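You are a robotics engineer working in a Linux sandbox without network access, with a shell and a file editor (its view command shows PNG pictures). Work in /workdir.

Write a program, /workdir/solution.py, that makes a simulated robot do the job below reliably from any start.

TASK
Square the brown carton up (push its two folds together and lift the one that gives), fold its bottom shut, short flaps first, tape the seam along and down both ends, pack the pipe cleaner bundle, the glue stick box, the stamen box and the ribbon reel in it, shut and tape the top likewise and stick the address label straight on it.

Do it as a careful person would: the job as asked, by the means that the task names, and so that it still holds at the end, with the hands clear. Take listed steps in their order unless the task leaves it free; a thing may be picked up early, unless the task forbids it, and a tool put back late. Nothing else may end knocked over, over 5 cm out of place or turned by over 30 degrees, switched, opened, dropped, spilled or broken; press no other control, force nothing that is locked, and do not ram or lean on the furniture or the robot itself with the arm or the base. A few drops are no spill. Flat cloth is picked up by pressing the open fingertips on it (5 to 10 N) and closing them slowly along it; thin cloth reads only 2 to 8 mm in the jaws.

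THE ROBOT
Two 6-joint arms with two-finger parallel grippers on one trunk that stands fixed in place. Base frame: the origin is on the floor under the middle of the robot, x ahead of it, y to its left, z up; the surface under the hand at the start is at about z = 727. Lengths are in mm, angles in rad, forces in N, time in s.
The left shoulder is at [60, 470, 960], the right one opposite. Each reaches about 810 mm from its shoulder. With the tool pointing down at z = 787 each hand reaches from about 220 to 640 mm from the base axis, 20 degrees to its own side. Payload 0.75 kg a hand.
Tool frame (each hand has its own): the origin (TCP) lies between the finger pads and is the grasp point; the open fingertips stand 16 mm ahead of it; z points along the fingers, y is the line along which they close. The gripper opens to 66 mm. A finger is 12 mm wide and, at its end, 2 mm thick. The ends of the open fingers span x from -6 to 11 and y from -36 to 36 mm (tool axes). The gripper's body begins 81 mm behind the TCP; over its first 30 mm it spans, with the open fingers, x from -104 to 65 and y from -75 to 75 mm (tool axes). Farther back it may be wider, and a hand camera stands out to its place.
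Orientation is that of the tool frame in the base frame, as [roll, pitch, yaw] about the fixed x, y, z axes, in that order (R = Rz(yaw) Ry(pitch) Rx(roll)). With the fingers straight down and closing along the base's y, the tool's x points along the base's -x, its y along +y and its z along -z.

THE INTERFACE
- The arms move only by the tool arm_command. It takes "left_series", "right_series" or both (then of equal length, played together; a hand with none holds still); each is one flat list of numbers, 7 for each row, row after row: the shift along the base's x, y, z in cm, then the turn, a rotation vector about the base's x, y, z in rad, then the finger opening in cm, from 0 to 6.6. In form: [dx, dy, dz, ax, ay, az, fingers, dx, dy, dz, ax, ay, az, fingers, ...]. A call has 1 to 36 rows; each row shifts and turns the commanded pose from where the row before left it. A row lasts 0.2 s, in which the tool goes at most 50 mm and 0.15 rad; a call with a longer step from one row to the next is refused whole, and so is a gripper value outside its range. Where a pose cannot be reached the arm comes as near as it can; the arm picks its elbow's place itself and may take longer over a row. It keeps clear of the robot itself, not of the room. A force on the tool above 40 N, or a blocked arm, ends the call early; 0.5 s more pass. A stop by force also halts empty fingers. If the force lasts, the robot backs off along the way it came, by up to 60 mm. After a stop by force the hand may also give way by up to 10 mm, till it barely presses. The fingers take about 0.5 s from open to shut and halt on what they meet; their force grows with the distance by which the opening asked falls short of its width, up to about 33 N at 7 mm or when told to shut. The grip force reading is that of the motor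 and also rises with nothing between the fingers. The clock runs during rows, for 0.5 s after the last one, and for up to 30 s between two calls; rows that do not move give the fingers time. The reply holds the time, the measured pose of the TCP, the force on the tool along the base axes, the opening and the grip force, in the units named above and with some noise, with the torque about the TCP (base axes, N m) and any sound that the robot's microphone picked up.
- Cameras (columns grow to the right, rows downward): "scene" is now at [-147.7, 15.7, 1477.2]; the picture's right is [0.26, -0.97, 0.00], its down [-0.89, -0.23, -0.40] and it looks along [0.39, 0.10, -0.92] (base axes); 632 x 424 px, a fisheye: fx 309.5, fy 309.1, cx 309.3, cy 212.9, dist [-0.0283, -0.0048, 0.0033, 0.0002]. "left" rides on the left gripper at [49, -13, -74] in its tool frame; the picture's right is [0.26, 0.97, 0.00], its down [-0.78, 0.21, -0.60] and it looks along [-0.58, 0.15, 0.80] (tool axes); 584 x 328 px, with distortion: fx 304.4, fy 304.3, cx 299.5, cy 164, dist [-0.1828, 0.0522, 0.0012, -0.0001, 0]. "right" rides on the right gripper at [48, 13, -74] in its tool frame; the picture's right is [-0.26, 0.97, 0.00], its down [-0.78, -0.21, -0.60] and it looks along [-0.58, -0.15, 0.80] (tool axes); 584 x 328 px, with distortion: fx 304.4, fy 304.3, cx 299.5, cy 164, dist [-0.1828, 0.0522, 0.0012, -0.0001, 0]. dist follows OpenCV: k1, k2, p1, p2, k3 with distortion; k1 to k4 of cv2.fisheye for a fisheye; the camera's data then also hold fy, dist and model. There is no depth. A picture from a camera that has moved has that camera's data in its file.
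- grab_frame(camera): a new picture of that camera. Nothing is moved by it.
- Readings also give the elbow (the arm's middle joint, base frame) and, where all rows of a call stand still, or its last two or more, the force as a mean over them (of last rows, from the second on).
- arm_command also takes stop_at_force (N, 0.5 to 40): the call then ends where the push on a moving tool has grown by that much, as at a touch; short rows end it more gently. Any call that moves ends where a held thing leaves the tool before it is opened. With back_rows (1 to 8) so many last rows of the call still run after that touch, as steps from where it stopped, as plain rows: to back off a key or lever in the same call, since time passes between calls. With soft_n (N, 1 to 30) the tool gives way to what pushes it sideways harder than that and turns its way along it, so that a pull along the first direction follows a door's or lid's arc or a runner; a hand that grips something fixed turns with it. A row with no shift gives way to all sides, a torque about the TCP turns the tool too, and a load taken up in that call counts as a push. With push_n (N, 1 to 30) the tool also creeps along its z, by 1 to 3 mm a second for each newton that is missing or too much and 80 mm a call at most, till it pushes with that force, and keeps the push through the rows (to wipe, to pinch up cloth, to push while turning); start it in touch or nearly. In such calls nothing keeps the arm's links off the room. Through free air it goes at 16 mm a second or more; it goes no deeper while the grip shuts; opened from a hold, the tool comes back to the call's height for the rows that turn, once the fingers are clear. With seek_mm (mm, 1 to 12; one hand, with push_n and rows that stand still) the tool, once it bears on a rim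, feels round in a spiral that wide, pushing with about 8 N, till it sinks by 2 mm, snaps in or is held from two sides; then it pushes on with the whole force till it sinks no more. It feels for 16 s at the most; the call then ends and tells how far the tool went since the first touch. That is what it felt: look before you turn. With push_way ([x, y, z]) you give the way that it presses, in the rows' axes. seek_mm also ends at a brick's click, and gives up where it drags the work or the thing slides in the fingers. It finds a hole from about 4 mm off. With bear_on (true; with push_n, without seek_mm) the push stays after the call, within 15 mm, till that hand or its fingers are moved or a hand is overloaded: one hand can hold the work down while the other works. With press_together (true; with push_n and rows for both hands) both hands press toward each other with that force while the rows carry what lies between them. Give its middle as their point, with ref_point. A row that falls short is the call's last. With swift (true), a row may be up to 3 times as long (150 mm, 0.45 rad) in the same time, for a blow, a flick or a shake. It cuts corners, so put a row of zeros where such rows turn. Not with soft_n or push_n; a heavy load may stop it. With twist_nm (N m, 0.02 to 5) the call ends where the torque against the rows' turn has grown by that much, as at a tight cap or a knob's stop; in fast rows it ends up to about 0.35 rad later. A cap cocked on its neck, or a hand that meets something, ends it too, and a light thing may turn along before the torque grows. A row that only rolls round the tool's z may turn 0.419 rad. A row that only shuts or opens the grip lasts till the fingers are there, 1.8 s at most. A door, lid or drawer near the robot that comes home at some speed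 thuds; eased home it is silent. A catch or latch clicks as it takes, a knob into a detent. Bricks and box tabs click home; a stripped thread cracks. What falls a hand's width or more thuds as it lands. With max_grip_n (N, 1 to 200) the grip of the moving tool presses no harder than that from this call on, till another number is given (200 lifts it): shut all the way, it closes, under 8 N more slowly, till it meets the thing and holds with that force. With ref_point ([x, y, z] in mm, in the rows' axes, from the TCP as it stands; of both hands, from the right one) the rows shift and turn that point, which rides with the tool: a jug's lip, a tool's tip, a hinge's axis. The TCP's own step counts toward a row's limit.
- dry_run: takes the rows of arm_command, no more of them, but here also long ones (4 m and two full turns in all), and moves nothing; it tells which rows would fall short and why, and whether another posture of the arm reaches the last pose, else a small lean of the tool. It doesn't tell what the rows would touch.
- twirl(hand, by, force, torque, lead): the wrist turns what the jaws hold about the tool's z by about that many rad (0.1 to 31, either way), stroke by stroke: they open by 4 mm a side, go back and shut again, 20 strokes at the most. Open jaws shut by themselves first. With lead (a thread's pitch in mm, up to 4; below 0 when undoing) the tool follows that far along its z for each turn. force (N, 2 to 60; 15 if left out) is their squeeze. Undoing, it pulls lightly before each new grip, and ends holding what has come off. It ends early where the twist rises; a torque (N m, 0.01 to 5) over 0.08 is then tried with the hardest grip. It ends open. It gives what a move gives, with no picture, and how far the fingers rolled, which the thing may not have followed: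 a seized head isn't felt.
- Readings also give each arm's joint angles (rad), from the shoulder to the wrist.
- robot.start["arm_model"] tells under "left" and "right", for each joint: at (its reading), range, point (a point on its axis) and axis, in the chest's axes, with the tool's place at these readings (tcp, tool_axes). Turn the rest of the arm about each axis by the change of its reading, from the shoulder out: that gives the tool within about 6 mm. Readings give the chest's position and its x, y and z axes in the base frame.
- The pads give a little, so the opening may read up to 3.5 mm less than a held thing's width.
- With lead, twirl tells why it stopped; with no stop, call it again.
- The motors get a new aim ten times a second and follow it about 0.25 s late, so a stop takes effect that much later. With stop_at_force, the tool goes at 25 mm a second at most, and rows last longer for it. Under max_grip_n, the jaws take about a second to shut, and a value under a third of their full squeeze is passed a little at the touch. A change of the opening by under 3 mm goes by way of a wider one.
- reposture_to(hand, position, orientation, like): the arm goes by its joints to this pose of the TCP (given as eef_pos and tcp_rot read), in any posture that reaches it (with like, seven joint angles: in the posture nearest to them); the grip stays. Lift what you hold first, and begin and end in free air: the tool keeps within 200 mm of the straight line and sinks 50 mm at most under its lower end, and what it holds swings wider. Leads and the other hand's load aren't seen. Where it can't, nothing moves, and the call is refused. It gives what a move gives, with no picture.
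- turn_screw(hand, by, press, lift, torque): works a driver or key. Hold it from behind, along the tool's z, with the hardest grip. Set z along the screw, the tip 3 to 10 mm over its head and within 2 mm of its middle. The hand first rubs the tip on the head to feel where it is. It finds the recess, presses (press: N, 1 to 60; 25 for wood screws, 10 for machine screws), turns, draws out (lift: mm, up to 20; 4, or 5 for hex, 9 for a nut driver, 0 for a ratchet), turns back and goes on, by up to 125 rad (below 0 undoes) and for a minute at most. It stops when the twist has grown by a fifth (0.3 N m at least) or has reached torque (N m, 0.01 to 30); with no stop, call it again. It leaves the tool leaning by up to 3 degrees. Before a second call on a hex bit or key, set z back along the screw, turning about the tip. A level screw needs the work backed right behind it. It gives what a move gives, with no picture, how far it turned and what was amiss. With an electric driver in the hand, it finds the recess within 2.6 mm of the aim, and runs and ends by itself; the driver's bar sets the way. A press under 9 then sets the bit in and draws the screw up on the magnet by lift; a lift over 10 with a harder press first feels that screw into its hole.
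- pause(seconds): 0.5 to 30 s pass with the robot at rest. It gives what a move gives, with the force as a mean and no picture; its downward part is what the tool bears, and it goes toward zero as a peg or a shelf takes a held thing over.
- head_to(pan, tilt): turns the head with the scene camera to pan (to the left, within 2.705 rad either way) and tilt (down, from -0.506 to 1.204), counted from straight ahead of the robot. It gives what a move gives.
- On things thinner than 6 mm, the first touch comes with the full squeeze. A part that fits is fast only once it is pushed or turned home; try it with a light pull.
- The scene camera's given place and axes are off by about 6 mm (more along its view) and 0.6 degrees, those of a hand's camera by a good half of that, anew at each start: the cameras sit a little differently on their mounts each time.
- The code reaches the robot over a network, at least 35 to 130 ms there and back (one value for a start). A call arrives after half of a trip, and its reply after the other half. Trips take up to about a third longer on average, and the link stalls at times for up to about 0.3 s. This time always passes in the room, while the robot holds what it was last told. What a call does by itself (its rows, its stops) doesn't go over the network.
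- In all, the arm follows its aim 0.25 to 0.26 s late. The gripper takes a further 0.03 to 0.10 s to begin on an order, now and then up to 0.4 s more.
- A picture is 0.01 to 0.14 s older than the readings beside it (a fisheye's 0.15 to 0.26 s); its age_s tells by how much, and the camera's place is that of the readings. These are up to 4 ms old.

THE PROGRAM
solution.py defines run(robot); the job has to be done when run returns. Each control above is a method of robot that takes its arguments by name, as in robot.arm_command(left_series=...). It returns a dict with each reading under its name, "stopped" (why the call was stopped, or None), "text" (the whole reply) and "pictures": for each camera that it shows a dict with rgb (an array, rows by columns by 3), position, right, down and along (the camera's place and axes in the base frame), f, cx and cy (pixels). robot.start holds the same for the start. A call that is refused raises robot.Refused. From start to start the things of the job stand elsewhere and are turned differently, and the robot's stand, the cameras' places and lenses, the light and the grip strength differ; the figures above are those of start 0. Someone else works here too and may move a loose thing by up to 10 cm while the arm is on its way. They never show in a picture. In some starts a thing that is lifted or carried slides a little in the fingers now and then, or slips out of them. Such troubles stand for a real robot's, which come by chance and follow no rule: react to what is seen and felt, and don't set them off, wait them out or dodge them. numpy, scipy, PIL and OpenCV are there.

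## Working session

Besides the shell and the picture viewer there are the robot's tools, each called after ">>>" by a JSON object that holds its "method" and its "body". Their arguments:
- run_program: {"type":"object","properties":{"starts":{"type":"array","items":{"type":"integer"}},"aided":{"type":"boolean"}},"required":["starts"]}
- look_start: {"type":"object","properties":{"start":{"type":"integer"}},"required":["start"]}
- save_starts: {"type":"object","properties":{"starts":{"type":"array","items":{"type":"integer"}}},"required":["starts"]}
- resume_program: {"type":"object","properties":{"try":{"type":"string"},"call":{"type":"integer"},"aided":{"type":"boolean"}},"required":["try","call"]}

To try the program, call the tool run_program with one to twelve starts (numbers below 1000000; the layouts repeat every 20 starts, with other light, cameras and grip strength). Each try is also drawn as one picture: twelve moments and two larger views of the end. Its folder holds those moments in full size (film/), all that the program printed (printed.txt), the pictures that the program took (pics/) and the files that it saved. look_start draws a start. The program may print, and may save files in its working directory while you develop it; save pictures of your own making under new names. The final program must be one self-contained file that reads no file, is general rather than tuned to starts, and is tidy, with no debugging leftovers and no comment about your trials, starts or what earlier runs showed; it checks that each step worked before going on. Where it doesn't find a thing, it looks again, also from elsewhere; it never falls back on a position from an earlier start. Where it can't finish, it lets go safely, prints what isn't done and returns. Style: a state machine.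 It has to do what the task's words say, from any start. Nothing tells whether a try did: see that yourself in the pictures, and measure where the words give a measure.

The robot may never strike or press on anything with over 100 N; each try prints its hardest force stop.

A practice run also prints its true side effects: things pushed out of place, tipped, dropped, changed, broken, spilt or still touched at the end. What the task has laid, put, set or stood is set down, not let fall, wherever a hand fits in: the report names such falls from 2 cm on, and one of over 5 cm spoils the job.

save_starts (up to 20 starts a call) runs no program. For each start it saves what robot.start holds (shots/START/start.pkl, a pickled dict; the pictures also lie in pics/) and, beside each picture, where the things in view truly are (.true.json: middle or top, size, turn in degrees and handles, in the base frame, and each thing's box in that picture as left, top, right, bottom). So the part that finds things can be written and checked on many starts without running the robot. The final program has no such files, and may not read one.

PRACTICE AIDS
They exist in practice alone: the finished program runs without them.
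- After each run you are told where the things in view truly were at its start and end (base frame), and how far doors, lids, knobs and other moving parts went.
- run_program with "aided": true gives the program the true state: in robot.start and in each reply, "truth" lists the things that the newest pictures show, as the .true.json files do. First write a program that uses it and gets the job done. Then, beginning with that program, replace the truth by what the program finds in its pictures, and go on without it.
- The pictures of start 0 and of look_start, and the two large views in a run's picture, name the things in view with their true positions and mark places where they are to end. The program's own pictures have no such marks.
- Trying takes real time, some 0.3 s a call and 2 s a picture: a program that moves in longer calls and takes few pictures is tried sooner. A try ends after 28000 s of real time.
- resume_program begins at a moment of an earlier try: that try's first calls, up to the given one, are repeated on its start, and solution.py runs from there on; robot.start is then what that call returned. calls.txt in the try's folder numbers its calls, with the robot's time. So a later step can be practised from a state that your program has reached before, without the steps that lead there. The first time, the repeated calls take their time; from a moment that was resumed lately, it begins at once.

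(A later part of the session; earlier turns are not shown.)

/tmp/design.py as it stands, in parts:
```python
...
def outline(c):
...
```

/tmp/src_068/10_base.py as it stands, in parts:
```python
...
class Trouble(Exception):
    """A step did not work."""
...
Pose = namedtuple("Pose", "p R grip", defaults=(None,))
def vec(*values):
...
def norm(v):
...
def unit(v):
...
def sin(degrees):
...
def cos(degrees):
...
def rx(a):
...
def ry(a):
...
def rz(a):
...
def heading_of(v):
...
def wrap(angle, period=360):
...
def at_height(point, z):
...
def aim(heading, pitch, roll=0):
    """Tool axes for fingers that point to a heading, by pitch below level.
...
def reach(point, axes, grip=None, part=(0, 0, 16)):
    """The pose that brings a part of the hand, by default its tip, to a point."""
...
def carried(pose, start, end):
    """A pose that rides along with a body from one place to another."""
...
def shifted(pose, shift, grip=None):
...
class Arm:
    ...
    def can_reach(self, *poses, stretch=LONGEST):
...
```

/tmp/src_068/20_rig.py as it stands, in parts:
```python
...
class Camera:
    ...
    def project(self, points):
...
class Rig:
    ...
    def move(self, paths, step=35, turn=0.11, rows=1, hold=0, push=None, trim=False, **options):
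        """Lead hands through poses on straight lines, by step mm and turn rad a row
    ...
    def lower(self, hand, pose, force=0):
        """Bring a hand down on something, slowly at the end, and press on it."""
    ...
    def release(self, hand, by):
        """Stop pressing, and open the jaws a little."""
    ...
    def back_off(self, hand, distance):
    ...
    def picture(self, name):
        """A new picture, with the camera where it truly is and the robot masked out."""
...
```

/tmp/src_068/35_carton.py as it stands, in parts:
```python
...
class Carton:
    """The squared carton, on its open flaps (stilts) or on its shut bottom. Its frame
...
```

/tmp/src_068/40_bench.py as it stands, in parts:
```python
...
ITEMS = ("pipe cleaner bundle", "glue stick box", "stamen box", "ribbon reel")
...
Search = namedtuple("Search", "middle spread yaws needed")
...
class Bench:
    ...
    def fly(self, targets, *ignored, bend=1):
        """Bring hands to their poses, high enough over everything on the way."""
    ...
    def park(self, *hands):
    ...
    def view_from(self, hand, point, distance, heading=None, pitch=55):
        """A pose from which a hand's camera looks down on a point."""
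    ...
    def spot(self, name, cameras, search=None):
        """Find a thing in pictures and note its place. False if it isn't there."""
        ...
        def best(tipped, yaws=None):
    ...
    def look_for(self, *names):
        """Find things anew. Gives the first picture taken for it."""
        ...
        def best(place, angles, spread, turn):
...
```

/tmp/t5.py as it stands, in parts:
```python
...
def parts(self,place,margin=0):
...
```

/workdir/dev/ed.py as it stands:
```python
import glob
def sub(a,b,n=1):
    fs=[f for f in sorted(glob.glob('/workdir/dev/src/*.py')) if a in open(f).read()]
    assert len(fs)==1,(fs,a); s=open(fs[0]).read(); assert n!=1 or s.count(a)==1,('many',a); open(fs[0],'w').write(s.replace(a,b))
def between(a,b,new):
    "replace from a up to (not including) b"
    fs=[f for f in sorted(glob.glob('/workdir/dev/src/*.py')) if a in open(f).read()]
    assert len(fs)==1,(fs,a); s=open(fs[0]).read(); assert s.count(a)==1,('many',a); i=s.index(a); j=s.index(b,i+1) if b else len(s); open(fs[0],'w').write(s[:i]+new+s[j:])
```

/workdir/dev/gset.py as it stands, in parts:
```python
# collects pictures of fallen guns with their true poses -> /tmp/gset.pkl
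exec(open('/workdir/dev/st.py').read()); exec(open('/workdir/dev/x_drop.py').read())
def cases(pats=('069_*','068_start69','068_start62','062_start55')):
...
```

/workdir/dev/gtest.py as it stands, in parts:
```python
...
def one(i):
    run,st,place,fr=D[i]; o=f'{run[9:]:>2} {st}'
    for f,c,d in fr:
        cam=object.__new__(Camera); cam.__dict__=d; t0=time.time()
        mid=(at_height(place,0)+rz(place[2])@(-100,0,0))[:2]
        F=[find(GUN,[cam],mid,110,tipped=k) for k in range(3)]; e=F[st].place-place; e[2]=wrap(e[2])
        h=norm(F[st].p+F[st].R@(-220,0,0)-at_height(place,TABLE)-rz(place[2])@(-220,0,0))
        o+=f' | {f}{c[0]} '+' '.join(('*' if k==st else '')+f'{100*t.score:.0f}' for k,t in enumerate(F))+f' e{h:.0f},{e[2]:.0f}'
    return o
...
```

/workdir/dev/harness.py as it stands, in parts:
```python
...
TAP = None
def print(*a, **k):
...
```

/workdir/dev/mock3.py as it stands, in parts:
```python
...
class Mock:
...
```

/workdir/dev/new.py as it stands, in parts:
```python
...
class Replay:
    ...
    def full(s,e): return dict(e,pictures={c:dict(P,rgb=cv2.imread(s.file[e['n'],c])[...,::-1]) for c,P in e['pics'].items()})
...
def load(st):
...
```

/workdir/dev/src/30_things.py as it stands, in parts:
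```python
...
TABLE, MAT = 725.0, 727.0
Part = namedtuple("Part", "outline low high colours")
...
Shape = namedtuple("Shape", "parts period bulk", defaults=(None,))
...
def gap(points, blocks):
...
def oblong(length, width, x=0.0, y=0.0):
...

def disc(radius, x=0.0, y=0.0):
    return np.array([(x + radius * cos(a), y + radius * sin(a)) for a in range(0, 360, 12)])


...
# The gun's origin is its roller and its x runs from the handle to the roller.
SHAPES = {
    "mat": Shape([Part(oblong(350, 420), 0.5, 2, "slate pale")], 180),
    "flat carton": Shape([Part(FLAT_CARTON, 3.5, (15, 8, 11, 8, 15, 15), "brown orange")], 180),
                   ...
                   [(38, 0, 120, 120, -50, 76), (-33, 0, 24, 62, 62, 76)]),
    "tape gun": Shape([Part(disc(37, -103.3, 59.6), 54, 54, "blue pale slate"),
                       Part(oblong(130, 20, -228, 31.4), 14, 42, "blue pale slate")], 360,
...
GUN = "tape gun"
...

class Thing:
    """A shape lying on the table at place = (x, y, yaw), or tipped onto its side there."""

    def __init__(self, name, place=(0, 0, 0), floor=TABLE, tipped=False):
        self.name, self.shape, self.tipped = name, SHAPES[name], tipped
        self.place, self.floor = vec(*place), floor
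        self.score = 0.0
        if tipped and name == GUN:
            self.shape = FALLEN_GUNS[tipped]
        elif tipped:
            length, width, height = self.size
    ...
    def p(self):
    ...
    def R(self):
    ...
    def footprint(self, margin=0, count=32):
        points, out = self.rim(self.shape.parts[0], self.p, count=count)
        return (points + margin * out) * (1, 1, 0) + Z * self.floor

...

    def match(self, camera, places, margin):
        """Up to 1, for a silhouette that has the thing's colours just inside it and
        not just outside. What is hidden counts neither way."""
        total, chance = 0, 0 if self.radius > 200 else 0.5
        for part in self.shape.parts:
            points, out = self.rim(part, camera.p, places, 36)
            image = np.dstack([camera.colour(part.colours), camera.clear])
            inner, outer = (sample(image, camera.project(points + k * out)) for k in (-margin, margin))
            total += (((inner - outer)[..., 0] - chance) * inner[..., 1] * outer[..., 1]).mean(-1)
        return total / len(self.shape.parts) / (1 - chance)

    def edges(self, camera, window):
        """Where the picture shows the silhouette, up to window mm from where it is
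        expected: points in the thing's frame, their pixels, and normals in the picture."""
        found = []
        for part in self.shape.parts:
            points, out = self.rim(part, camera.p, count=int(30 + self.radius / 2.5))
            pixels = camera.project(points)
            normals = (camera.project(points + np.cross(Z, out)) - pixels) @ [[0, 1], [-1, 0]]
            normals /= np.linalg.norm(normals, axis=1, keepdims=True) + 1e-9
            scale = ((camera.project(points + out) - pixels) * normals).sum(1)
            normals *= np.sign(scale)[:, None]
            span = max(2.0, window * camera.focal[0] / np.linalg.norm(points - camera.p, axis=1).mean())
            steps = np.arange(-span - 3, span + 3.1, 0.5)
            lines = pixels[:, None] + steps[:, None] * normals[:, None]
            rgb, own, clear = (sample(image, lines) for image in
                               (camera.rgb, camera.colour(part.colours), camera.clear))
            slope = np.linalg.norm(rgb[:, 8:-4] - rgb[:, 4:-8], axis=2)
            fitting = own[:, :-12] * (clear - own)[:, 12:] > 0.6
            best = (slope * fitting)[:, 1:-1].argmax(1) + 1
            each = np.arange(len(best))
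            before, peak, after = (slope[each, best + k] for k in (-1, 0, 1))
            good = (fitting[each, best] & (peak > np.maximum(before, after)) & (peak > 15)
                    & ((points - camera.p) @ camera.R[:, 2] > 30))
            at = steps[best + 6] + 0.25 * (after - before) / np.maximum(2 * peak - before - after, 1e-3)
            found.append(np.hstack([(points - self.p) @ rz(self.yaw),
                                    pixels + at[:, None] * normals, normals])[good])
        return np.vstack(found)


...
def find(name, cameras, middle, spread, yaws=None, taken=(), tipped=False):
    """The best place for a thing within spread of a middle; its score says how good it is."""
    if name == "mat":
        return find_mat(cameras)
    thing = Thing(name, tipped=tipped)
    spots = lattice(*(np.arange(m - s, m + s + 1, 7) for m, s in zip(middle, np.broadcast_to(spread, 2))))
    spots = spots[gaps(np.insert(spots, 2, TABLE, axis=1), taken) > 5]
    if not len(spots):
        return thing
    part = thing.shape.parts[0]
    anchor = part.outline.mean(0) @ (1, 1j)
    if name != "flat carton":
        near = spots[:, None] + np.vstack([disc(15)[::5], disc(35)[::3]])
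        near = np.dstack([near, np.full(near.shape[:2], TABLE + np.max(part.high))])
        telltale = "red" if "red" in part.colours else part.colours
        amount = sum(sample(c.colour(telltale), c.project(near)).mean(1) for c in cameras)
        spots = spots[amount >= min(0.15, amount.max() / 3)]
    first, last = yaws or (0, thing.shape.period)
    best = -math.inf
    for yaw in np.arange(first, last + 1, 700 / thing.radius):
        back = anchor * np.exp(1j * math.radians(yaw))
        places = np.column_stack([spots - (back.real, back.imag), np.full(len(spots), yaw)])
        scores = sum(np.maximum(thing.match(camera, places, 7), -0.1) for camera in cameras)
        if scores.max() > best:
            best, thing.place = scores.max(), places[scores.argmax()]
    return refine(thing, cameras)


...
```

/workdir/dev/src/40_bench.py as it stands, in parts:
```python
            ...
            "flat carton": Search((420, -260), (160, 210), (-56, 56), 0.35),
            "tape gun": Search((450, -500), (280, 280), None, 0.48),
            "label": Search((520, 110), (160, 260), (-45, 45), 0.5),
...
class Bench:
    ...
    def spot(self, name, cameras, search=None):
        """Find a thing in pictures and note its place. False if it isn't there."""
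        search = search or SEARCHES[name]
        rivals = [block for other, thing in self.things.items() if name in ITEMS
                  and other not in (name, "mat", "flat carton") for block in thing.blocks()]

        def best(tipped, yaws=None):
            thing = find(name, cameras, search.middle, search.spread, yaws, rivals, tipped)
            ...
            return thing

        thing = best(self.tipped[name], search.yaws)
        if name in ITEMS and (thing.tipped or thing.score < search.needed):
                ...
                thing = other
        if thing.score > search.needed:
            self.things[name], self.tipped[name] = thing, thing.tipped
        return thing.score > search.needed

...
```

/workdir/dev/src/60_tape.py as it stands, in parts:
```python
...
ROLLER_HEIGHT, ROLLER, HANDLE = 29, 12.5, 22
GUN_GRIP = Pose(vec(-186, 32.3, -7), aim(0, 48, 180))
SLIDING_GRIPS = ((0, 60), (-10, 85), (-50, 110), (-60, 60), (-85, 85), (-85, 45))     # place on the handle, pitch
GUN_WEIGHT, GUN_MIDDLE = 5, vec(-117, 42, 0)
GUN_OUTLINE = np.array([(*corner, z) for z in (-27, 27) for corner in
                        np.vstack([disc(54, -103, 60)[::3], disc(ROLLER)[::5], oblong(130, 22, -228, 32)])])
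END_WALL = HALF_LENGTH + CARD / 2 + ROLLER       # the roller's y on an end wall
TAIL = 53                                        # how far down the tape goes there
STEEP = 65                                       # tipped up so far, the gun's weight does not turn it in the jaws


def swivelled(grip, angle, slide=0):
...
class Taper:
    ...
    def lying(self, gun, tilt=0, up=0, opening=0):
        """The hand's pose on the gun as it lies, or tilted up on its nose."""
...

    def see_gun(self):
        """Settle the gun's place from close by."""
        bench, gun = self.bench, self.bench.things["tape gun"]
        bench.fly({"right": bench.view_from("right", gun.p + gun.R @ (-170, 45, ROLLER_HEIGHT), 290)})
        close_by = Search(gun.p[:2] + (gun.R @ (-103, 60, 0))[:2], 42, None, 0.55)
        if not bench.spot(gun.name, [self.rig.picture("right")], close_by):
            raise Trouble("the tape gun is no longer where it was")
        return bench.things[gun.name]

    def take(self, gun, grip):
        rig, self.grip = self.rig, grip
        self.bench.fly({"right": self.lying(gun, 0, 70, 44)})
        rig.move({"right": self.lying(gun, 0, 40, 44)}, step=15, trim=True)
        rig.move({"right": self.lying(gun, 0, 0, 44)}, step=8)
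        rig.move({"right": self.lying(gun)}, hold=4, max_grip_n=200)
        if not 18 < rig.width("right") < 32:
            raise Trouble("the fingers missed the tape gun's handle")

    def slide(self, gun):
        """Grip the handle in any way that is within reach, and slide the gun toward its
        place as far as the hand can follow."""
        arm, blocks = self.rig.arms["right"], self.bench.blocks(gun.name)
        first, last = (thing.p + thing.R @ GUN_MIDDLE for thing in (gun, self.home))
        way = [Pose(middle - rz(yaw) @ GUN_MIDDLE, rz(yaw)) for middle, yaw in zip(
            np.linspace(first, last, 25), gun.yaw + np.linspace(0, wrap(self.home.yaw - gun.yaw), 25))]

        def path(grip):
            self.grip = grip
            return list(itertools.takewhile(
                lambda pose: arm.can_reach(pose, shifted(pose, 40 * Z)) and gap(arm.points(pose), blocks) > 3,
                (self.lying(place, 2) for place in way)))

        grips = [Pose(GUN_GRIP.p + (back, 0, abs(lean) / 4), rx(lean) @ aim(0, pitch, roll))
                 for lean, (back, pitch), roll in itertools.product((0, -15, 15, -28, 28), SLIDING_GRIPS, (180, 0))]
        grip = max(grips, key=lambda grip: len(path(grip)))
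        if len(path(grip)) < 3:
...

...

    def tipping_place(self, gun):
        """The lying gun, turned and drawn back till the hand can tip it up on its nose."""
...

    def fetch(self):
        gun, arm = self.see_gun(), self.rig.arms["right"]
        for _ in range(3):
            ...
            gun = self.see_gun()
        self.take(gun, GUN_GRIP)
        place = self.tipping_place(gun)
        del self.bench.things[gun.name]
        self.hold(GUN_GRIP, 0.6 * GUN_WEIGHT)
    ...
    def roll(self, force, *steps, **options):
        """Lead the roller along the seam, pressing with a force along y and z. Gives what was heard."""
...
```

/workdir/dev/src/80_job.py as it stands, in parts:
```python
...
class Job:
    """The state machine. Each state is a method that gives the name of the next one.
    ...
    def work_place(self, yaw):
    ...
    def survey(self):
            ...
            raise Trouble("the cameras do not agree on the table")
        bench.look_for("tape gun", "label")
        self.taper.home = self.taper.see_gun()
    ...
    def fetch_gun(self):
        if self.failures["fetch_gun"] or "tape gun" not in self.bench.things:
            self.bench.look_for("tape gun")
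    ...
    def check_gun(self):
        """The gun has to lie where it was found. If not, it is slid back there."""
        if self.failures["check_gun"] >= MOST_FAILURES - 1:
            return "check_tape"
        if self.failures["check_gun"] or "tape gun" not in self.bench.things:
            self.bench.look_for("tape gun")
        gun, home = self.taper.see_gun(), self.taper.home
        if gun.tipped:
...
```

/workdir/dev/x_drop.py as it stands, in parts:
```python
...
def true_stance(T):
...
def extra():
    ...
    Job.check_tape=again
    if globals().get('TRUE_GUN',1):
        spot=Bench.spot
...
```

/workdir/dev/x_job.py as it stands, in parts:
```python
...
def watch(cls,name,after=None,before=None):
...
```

```bash
cd /workdir/dev; cat > /tmp/e.py <<'E'
exec(open('/workdir/dev/ed.py').read())
between('''    "tape gun": Shape([Part(disc''','''

class Thing:''','''    GUN: Shape([Part(HUB, 54, 54, BLUES), Part(oblong(130, 20, -228, 31.4), 14, 42, BLUES)], 360,
               [(-103, 56, 104, 114, -50, 59), (-20, 15, 66, 60, -50, 59), (-226, 32, 136, 24, -50, 47)]),
}


def gun_on_edge(face, y, colours):
    """The gun as it stands on its roll and the end of its handle, with one of its faces in sight."""
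    side, handle = (points @ ry(21.5) + 148 * Z for points in (np.insert(face * (1, -1), 1, y, axis=1),
                                                               np.insert(oblong(124, 28, -231), 2, -32, axis=1)))
    return Shape([Part(side[::-1], 0, 0, colours), Part(handle, -11, 11, BLUES)], 360,
                 [(-74, 0, 108, 60, -50, 112), (-20, 0, 66, 60, -50, 162), (-200, 0, 130, 30, -50, 70)])


UPSIDE_DOWN = "upside down"
FALLEN_GUNS = {"on edge": gun_on_edge(HUB, 26, BLUES),
               "on edge, turned away": gun_on_edge(PLATE * (1, -1), -29, "white"),
               UPSIDE_DOWN: Shape([Part(PLATE, 56, 57, "white"), Part(oblong(110, 20, -235, -32), 10, 38, BLUES)],
                                  360, [(x, -y, *rest) for x, y, *rest in SHAPES[GUN].bulk])}
''')
sub('''SHAPES = {
''','''GUN, BLUES = "tape gun", "blue pale slate"
HUB, PLATE = disc(37, -103.3, 59.6), np.array([(5, 0), (-45, -7), (-179, -20), (-179, -75), (-75, -75)])
SHAPES = {
''')
sub('''180, 
''','''180,
''')
between('''        points, out = self.rim(self.shape.parts[0]''','''    def match(''','''        points, out, _ = self.rim(self.shape.parts[0], self.p, count=count)
        return (points + margin * out) * (1, 1, 0) + Z * self.floor

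    def rim(self, part, eye, places=None, count=48):
        """Points on a part's silhouette as seen from an eye, with the directions outward
        and along it, for one place or an array of places."""
        places = self.place if places is None else places
        corners = spatial(part.outline)
        sides = np.roll(corners, -1, axis=0) - corners
        lengths = np.linalg.norm(sides, axis=1)
        ends = np.cumsum(lengths)
        along = (np.arange(count) + 0.5) / count * ends[-1]
        k = np.searchsorted(ends, along)
        ways = sides[k] / lengths[k, None]
        turn = Rotation.from_rotvec(places * -Z, degrees=True).as_matrix()
        points = ((corners[k] + sides[k] - (ends[k] - along)[:, None] * ways) @ turn
                  + places[..., None, :] * (1, 1, 0) + Z * self.floor)
        out = np.cross(ways, unit(np.cross(corners, sides).sum(0))) @ turn
        facing = ((eye - points) * out).sum(-1) > 0
        points[..., 2] += np.where(facing, part.low, np.broadcast_to(part.high, len(sides))[k])
        return points, out, ways @ turn

''')
sub('points, out = self.rim(part, camera.p, places, 36)','points, out, _ = self.rim(part, camera.p, places, 36)')
sub('points, out = self.rim(part, camera.p, count=int','points, out, ways = self.rim(part, camera.p, count=int')
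sub('camera.project(points + np.cross(Z, out)) - pixels','camera.project(points + ways) - pixels')
sub('''def disc(radius''','''def spatial(outline):
    return np.pad(outline, ((0, 0), (0, 1)))[:, :3]


def disc(radius''')
sub('''    anchor = part.outline.mean(0) @ (1, 1j)
''','''    anchor = spatial(part.outline).mean(0)
''')
sub('TABLE + np.max(part.high))])','TABLE + anchor[2] + np.max(part.high))])')
sub('''        back = anchor * np.exp(1j * math.radians(yaw))
        places = np.column_stack([spots - (back.real, back.imag), np.full(len(spots), yaw)])
''','''        places = np.insert(spots - (rz(yaw) @ anchor)[:2], 2, yaw, axis=1)
''')
sub('''        if thing.score > search.needed:
            self.things''','''        if name == GUN and thing.score < 0.72:
            thing = max(map(best, (False, *FALLEN_GUNS)), key=lambda gun: gun.score)
        if thing.score > search.needed:
            self.things''')
sub('"tape gun": Search(','GUN: Search(')
sub('["tape gun"]','[GUN]',2)
sub('look_for("tape gun"','look_for(GUN',2)
sub('or "tape gun" not in','or GUN not in',2)
E
cp -r src /tmp/src_pre; python3 /tmp/e.py; sed -i 's/tipped=k) for k in range(3)\]/tipped=k) for k in (False,"on edge",UPSIDE_DOWN,"on edge, turned away")]/' gtest.py; time OMP_NUM_THREADS=1 python3 gtest.py 12;  OMP_NUM_THREADS=1 python3 gtest.py 0 | head -5
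```

```text
55 1 | 154s 58 *80 54 48 e5,1 | 156r 22 *26 30 58 e203,137 | 163s 58 *79 54 48 e5,1
69 1 | 191s 54 *91 13 25 e3,-0 | 194r 30 *33 34 65 e19,1 | 196r 22 *39 31 47 e394,178
69 1 | 263s 62 *92 46 56 e2,0
 0 2 | 187s 29 33 *84 58 e1,0 | 190r 29 35 *53 36 e6,2
 1 1 | 202s 48 *77 40 22 e3,-0 | 205r 41 *85 29 43 e3,0 | 207r 46 *35 7 48 e145,146
12 2 | 143s 27 23 *71 53 e10,1 | 146r 25 27 *49 36 e10,-0
16 2 | 172s 32 24 *72 -6 e9,2 | 175r 24 28 *48 23 e8,1
 3 2 | 217s 33 24 *87 51 e5,2 | 220r 34 42 *99 58 e6,2
 4 2 | 257s 28 23 *75 -21 e3,2 | 260r 29 27 *65 45 e6,0
 5 1 | 141s 43 *86 26 31 e7,-1 | 144r 18 *35 38 35 e370,169 | 146r 28 *30 31 53 e47,-27
 5 1 | 157s 42 *89 17 26 e7,-1 | 160r 20 *14 28 28 e326,-90 | 162r 20 *16 24 47 e106,29
 5 2 | 283s 24 28 *85 50 e2,0 | 286r 45 37 *89 45 e4,2
 8 1 | 163s 43 *64 22 23 e4,0 | 166r 9 *22 22 30 e192,127 | 168r 22 *-3 9 13 e114,-1
 8 1 | 284s 42 *63 25 34 e5,-0 | 287r 13 *19 28 49 e101,32 | 289r 25 *21 10 16 e42,-7
 9 2 | 184s 27 24 *80 49 e3,-1 | 187r 35 37 *59 36 e4,3
62 0 | 439s *87 48 31 32 e2,-0 | 441r *64 40 24 -3 e4,-1 | 450r *65 41 7 -4 e4,-1
 0 0 | 150s *88 50 27 27 e2,-1 | 152r *62 38 24 30 e3,-0
 1 0 | 166s *68 36 13 10 e1,-0 | 168r *60 38 24 -0 e1,0
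 1 0 | 238s *91 55 51 43 e3,1 | 243r *66 40 50 46 e2,-1 | 255r *67 16 51 48 e1,-0
13 0 | 154s *78 42 43 51 e4,-0 | 157r *74 42 24 21 e2,-0 | 159r *67 47 26 35 e5,-0
real	1m12.840s
user	1m53.693s
sys	0m26.747s
```

```bash
cd /workdir/dev; cat > /tmp/e.py <<'E'
exec(open('/workdir/dev/ed.py').read())
sub('''            thing = max(map(best, (False, *FALLEN_GUNS)), key=lambda gun: gun.score)
''','''            other = max(map(best, FALLEN_GUNS), key=lambda gun: gun.score)
            if other.score > max(0.59, thing.score):
                thing = other
''')
sub('thing = best(self.tipped[name], search.yaws)','thing = best(name in ITEMS and self.tipped[name], search.yaws)')
between('SLIDING_GRIPS = ','GUN_OUTLINE','''GUN_WEIGHT, GUN_MIDDLE = 5, vec(-117, 42, 0)
# For each way that the gun may rest, its middle once it is righted, and the stretch of its handle to grip.
Rest = namedtuple("Rest", "middle neck end")
RESTS = {**dict.fromkeys(FALLEN_GUNS, Rest(vec(-93, -70, 0), vec(-180, 0, 12), vec(-240, 0, -7))),
         UPSIDE_DOWN: Rest(vec(-117, -22, 0), vec(-212, -32.3, -7), vec(-272, -32.3, -5)),
         False: Rest(GUN_MIDDLE, GUN_GRIP.p, vec(-272, 32.3, -7))}
SLIDING_GRIPS = ((0, 60), (0.1, 85), (0.6, 110), (0.7, 60), (1, 85), (1, 45))     # share of that stretch, pitch
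''')
between('    def see_gun(self):','''    def take(self, gun''','''    def see_gun(self):
        """Settle the gun's place from close by, unless it has fallen the wrong way up."""
        bench, gun = self.bench, self.bench.things[GUN]
        if not gun.tipped:
            bench.fly({"right": bench.view_from("right", gun.p + gun.R @ (-170, 45, ROLLER_HEIGHT), 290)})
            close_by = Search(gun.p[:2] + (gun.R @ (-103, 60, 0))[:2], 42, None, 0.55)
            if not bench.spot(GUN, [self.rig.picture("right")], close_by):
                raise Trouble("the tape gun is no longer where it was")
        return bench.things[GUN]

    def is_home(self, gun):
        home = self.home
        return (norm(gun.p + gun.R @ RESTS[gun.tipped].middle - home.p - home.R @ GUN_MIDDLE) < 32
                and abs(wrap(gun.yaw - home.yaw)) < 18)

    def is_handy(self, gun):
        arm, self.grip = self.rig.arms["right"], GUN_GRIP
        pose = self.lying(gun, opening=44)
        return (abs(wrap(gun.yaw - self.home.yaw)) < 40 and arm.can_reach(pose)
                and gap(arm.points(pose), self.bench.blocks(GUN)) > 0)

    def settle(self, lies_well):
        """Right the gun and slide it toward the place where it was found, till it lies well."""
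        for _ in range(6):
            gun = self.see_gun()
            if not gun.tipped and lies_well(gun):
                return gun
            if gun.tipped == UPSIDE_DOWN and self.is_home(gun):
                self.flip(gun)
            else:
                self.slide(gun)
            self.bench.look_for(GUN)
        raise Trouble("cannot bring the tape gun back to its place")

''')
between('    def slide(self, gun):','    def tipping_place(','''    def leave(self):
        self.rig.release("right", 30)
        self.rig.back_off("right", 70)

    def slide(self, gun):
        """Grip the handle in any way that is within reach, and slide the gun toward its
        place as far as the hand can follow. If it stands on edge, tip it over there."""
        arm, blocks, rest = self.rig.arms["right"], self.bench.blocks(GUN), RESTS[gun.tipped]
        way = [Pose(middle - rz(yaw) @ rest.middle, rz(yaw)) for middle, yaw in zip(
            np.linspace(gun.p + gun.R @ rest.middle, self.home.p + self.home.R @ GUN_MIDDLE, 25),
            gun.yaw + np.linspace(0, wrap(self.home.yaw - gun.yaw), 25))]
        if gun.tipped and gun.tipped != UPSIDE_DOWN:
            edge = shifted(way[-1], way[-1].R @ Y * -ROLLER_HEIGHT)
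            way += [carried(way[-1], edge, Pose(edge.p, edge.R @ rx(lean))) for lean in (14, 28, 42)]

        def path(grip):
            self.grip = grip
            return list(itertools.takewhile(
                lambda pose: arm.can_reach(pose, shifted(pose, 40 * Z)) and gap(arm.points(pose), blocks) > 3,
                (self.lying(place, 0 if gun.tipped else 2) for place in way)))

        grips = [Pose(rest.neck + share * (rest.end - rest.neck) + Z * abs(lean) / 4, rx(lean) @ aim(0, pitch, roll))
                 for lean, (share, pitch), roll in itertools.product((0, -15, 15, -28, 28), SLIDING_GRIPS, (180, 0))]
        grip = max(grips, key=lambda grip: len(path(grip)))
        if len(path(grip)) < 3:
            self.draw_in(gun)
        else:
            self.take(gun, grip)
            self.rig.move({"right": path(grip)}, step=12, turn=0.06)
        self.leave()

    def draw_in(self, gun):
        """Press on the roll of a gun whose handle is out of reach, and draw it nearer."""
        roll = gun.blocks()[0]
        top = at_height(roll.place, roll.top - 4)
        heading = heading_of(top - self.rig.arms["right"].shoulder)
        finger = reach(top, aim(heading, 55), 0)
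        self.bench.fly({"right": shifted(finger, 40 * Z)})
        self.rig.lower("right", finger, 12)
        self.rig.move({"right": shifted(finger, rz(heading) @ X * -110)}, step=8)

    def flip(self, gun):
        """Hang the gun by the end of its handle, where it swivels between the fingertips,
        turn it round, and lay it down on its other side."""
        end = RESTS[gun.tipped].end
        foot = at_height(gun.p + gun.R @ end, TABLE)
        axes = rz(heading_of(gun.p - self.rig.arms["right"].shoulder) + 28)

        def hand(x, z, pitch, roll):
            return reach(foot + axes @ (x, 0, z), axes @ aim(0, pitch, roll), 0, 9 * Z)

        self.take(gun, Pose(end, gun.R.T @ axes @ aim(0, 90, 180)))
        self.rig.move({"right": [hand(40, 150, 90, 180), *(hand(130, 330, 90, roll) for roll in (180, 90, 0)),
                                 hand(200, 330, 55, 0),
                                 *(hand(255 * (1 - cos(tilt)), 20 + 280 * sin(tilt), 90 - 0.45 * tilt, 0)
                                   for tilt in range(78, -1, -13))]}, step=14)
        self.leave()

''')
between('''        gun, arm = self.see_gun(), self.rig.arms["right"]''','''        self.take(gun, GUN_GRIP)''','''        gun = self.settle(self.is_handy)
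''')
sub('del self.bench.things[gun.name]','del self.bench.things[GUN]')
sub('''MOST_FAILURES - 1:''','''MOST_FAILURES - 2:''')
between('''        gun, home = self.taper.see_gun(), self.taper.home''','''        return "check_tape"

    def check_tape''','''        self.taper.settle(self.taper.is_home)
''')
E
python3 /tmp/e.py
python3 - <<'E'
s=open('x_drop.py').read()
s=s[:s.index("    if globals().get('TRUE_GUN',1):")]+'''    for n in('slide','flip','draw_in'):
        watch(Taper,n,lambda t,r,g,n=n:print('  GUN',n,g.tipped,g.place,round(g.score,2),'->',*true_stance(TAP.T),TAP.n-TAP.T['blue tape gun']['n']))
'''
open('x_drop.py','w').write(s)
E
cat > gmock.py <<'E'
# kinematic check of the recovery on all recorded falls
__name__='x'
exec(open('/workdir/dev/mock3.py').read())
D=[d[:3] for d in pickle.load(open('/tmp/gset.pkl','rb'))]
def go(i):
    run,st,place=D[i]; m=Mock(int(run[9:])%20); m.log=[]; m.job=job=Job(m); job.state='check_gun'; b=job.bench; t=job.taper
    b.look_for('mat',GUN); t.home=b.things[GUN]; b.carton=Carton(job.work_place(44),True,dict(near=48,far=48,left=88,right=88))
    g=b.things[GUN]=Thing(GUN,place,tipped=(False,'on edge',UPSIDE_DOWN)[st]); t0=time.time()
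    di=t.draw_in; t.draw_in=lambda g:(m.log.append('DRAW'),di(g))
    try:
        t.slide(g); m.log.append(f'grip {t.grip.p} z{t.grip.R[:,2].round(2).tolist()} end {job.rig.arms["right"].goal.p.round()}'); b.park()
        if st==2:
            h=t.home; g=b.things[GUN]=Thing(GUN,at_height(h.p+h.R@(GUN_MIDDLE-RESTS[UPSIDE_DOWN].middle),h.yaw),tipped=UPSIDE_DOWN); t.flip(g); b.park()
    except Trouble as e: m.log.append(f'FAIL {e} '+'<'.join(f'{f.name}:{f.lineno}' for f in traceback.extract_tb(e.__traceback__)[:0:-1]))
    return ' '.join([run[9:],str(st),f'cpu={time.time()-t0:.0f}',*m.log,*(f'{k}={v}' for k,v in m.warn.items())])
import multiprocessing as mp
sys.modules['x']=sys.modules['__main__']
for o in mp.Pool(2).imap(go,[i for i in range(len(D)) if str(D[i][1]) in sys.argv[1]]): print(' '.join(o.split()))
E
OMP_NUM_THREADS=1 python3 gmock.py 012
```

```text
55 1 cpu=1 grip [-180. 0. 12.] z[0.5, 0.0, -0.87] end [ 321. -588. 820.]
62 0 cpu=0 grip [-246.2 32.3 -7. ] z[0.5, 0.0, -0.87] end [ 249. -648. 818.]
69 1 cpu=1 grip [-186. 0. 10.1] z[0.09, 0.0, -1.0] end [ 291. -638. 825.]
69 1 cpu=1 grip [-186. 0. 10.1] z[0.09, 0.0, -1.0] end [ 291. -638. 825.]
0 0 cpu=1 grip [-186. 32.3 -7. ] z[0.5, 0.0, -0.87] end [ 311. -638. 816.]
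0 2 cpu=1 grip [-212. -32.3 -7. ] z[0.5, 0.0, -0.87] end [ 282. -644. 808.]
1 0 cpu=1 grip [-186. 32.3 -7. ] z[0.5, 0.0, -0.87] end [ 398. -688. 816.]
1 1 cpu=0 grip [-186. 0. 10.1] z[0.09, 0.0, -1.0] end [ 400. -688. 825.] take97:r-leaf=1.2 take98:r-leaf=1.2 slide130:r-leaf=1.2
1 0 cpu=0 DRAW grip [-186. 32.3 -7. ] z[0.5, 0.0, -0.87] end [ 502. -366. 850.]
12 2 cpu=1 grip [-248. -32.3 -2. ] z[-0.34, -0.24, -0.91] end [ 440. -573. 815.] take95:r-leaf=-9.9 take96:r-leaf=-12.6 take97:r-leaf=-14.6
13 0 cpu=0 grip [-194.6 32.3 0. ] z[0.09, -0.47, -0.88] end [ 471. -571. 823.] take95:r-leaf=-4.3 take96:r-leaf=-4.1 take97:r-leaf=-6.3
13 0 cpu=1 grip [-186. 32.3 -7. ] z[0.5, 0.0, -0.87] end [ 397. -638. 816.]
13 0 cpu=1 grip [-186. 32.3 -7. ] z[0.5, 0.0, -0.87] end [ 397. -638. 816.]
13 0 cpu=0 DRAW grip [-186. 32.3 -7. ] z[0.5, 0.0, -0.87] end [ 480. -405. 850.]
16 0 cpu=1 grip [-186. 32.3 -7. ] z[0.5, 0.0, -0.87] end [ 389. -538. 816.]
16 2 cpu=0 DRAW grip [-212. -32.3 -7. ] z[0.5, 0.0, -0.87] end [ 437. -392. 850.]
2 0 cpu=1 grip [-186. 32.3 -7. ] z[0.5, 0.0, -0.87] end [ 309. -638. 816.]
2 0 cpu=0 DRAW grip [-186. 32.3 -7. ] z[0.5, 0.0, -0.87] end [ 501. -505. 850.] draw_in139:r-leaf=-26.2 draw_in140:r-leaf=-38.3
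3 0 cpu=0 grip [-237.6 32.3 -7. ] z[-0.34, 0.0, -0.94] end [ 400. -587. 821.]
3 0 cpu=0 grip [-194.6 32.3 -3.2] z[0.09, -0.26, -0.96] end [ 410. -567. 825.]
3 2 cpu=1 grip [-212. -32.3 -7. ] z[0.5, 0.0, -0.87] end [ 364. -594. 808.]
4 0 cpu=1 grip [-194.6 32.3 -7. ] z[0.09, 0.0, -1.0] end [ 378. -484. 824.]
4 0 cpu=0 grip [-237.6 32.3 -3.2] z[-0.34, -0.24, -0.91] end [ 362. -470. 822.]
4 2 cpu=1 grip [-218. -32.3 -6.8] z[0.09, 0.0, -1.0] end [ 352. -490. 817.]
5 1 cpu=1 grip [-180. 0. 12.] z[0.5, 0.0, -0.87] end [ 287. -638. 820.]
5 1 cpu=1 grip [-180. 0. 12.] z[0.5, 0.0, -0.87] end [ 287. -638. 820.]
5 0 cpu=1 grip [-186. 32.3 -7. ] z[0.5, 0.0, -0.87] end [ 309. -638. 816.]
5 0 cpu=1 grip [-186. 32.3 -7. ] z[0.5, 0.0, -0.87] end [ 309. -638. 816.]
5 0 cpu=1 grip [-186. 32.3 -7. ] z[0.5, 0.0, -0.87] end [ 309. -638. 816.]
5 2 cpu=1 grip [-212. -32.3 -7. ] z[0.5, 0.0, -0.87] end [ 280. -644. 808.]
8 1 cpu=1 grip [-186. 0. 10.1] z[0.09, 0.0, -1.0] end [ 391. -538. 825.]
8 1 cpu=0 grip [-216. 0. 0.6] z[-0.34, 0.0, -0.94] end [ 389. -529. 815.]
9 0 cpu=0 grip [-246.2 32.3 -7. ] z[0.5, 0.0, -0.87] end [ 229. -648. 818.] leave104:r-plat=0.1
9 2 cpu=1 grip [-212. -32.3 -7. ] z[0.5, 0.0, -0.87] end [ 260. -644. 808.]
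```

```bash
cd /workdir/dev; ./bld fails=9 tmax=1200 x_drop.py
cat > dr <<'E'
#!/bin/bash
for d in /workdir/runs/$1; do echo "-- ${d##*start}"; grep -E "DROP|  GUN |RESULT|TEXT.*stopped|^#[0-9]+ [0-9]+s (check_gun|fetch_gun|let go)|Error" $d/out.txt | sed -E 's/^#([0-9]+) [0-9]+s/\1/; s/ +/ /g; s/\[ /[/g; s/ \]/]/g; s/ 0\.([0-9]+) ->/ s\1 ->/; s/\.[0-9]?//g; s/RESULT lying.*/OK/; s/ GUN//; s/False //; s/lying //; s/ (back|forth) [0-9]$//; s/upside down/UD/; s/\[[^]]*\] s/s/' | cut -c1-70 | awk '{k=$0; sub(/^[0-9]+ /,"",k); if(k!=p) printf "%s | ", $0; p=k} END{print ""}'; done
E
chmod +x dr
```

```text
(no output)
```

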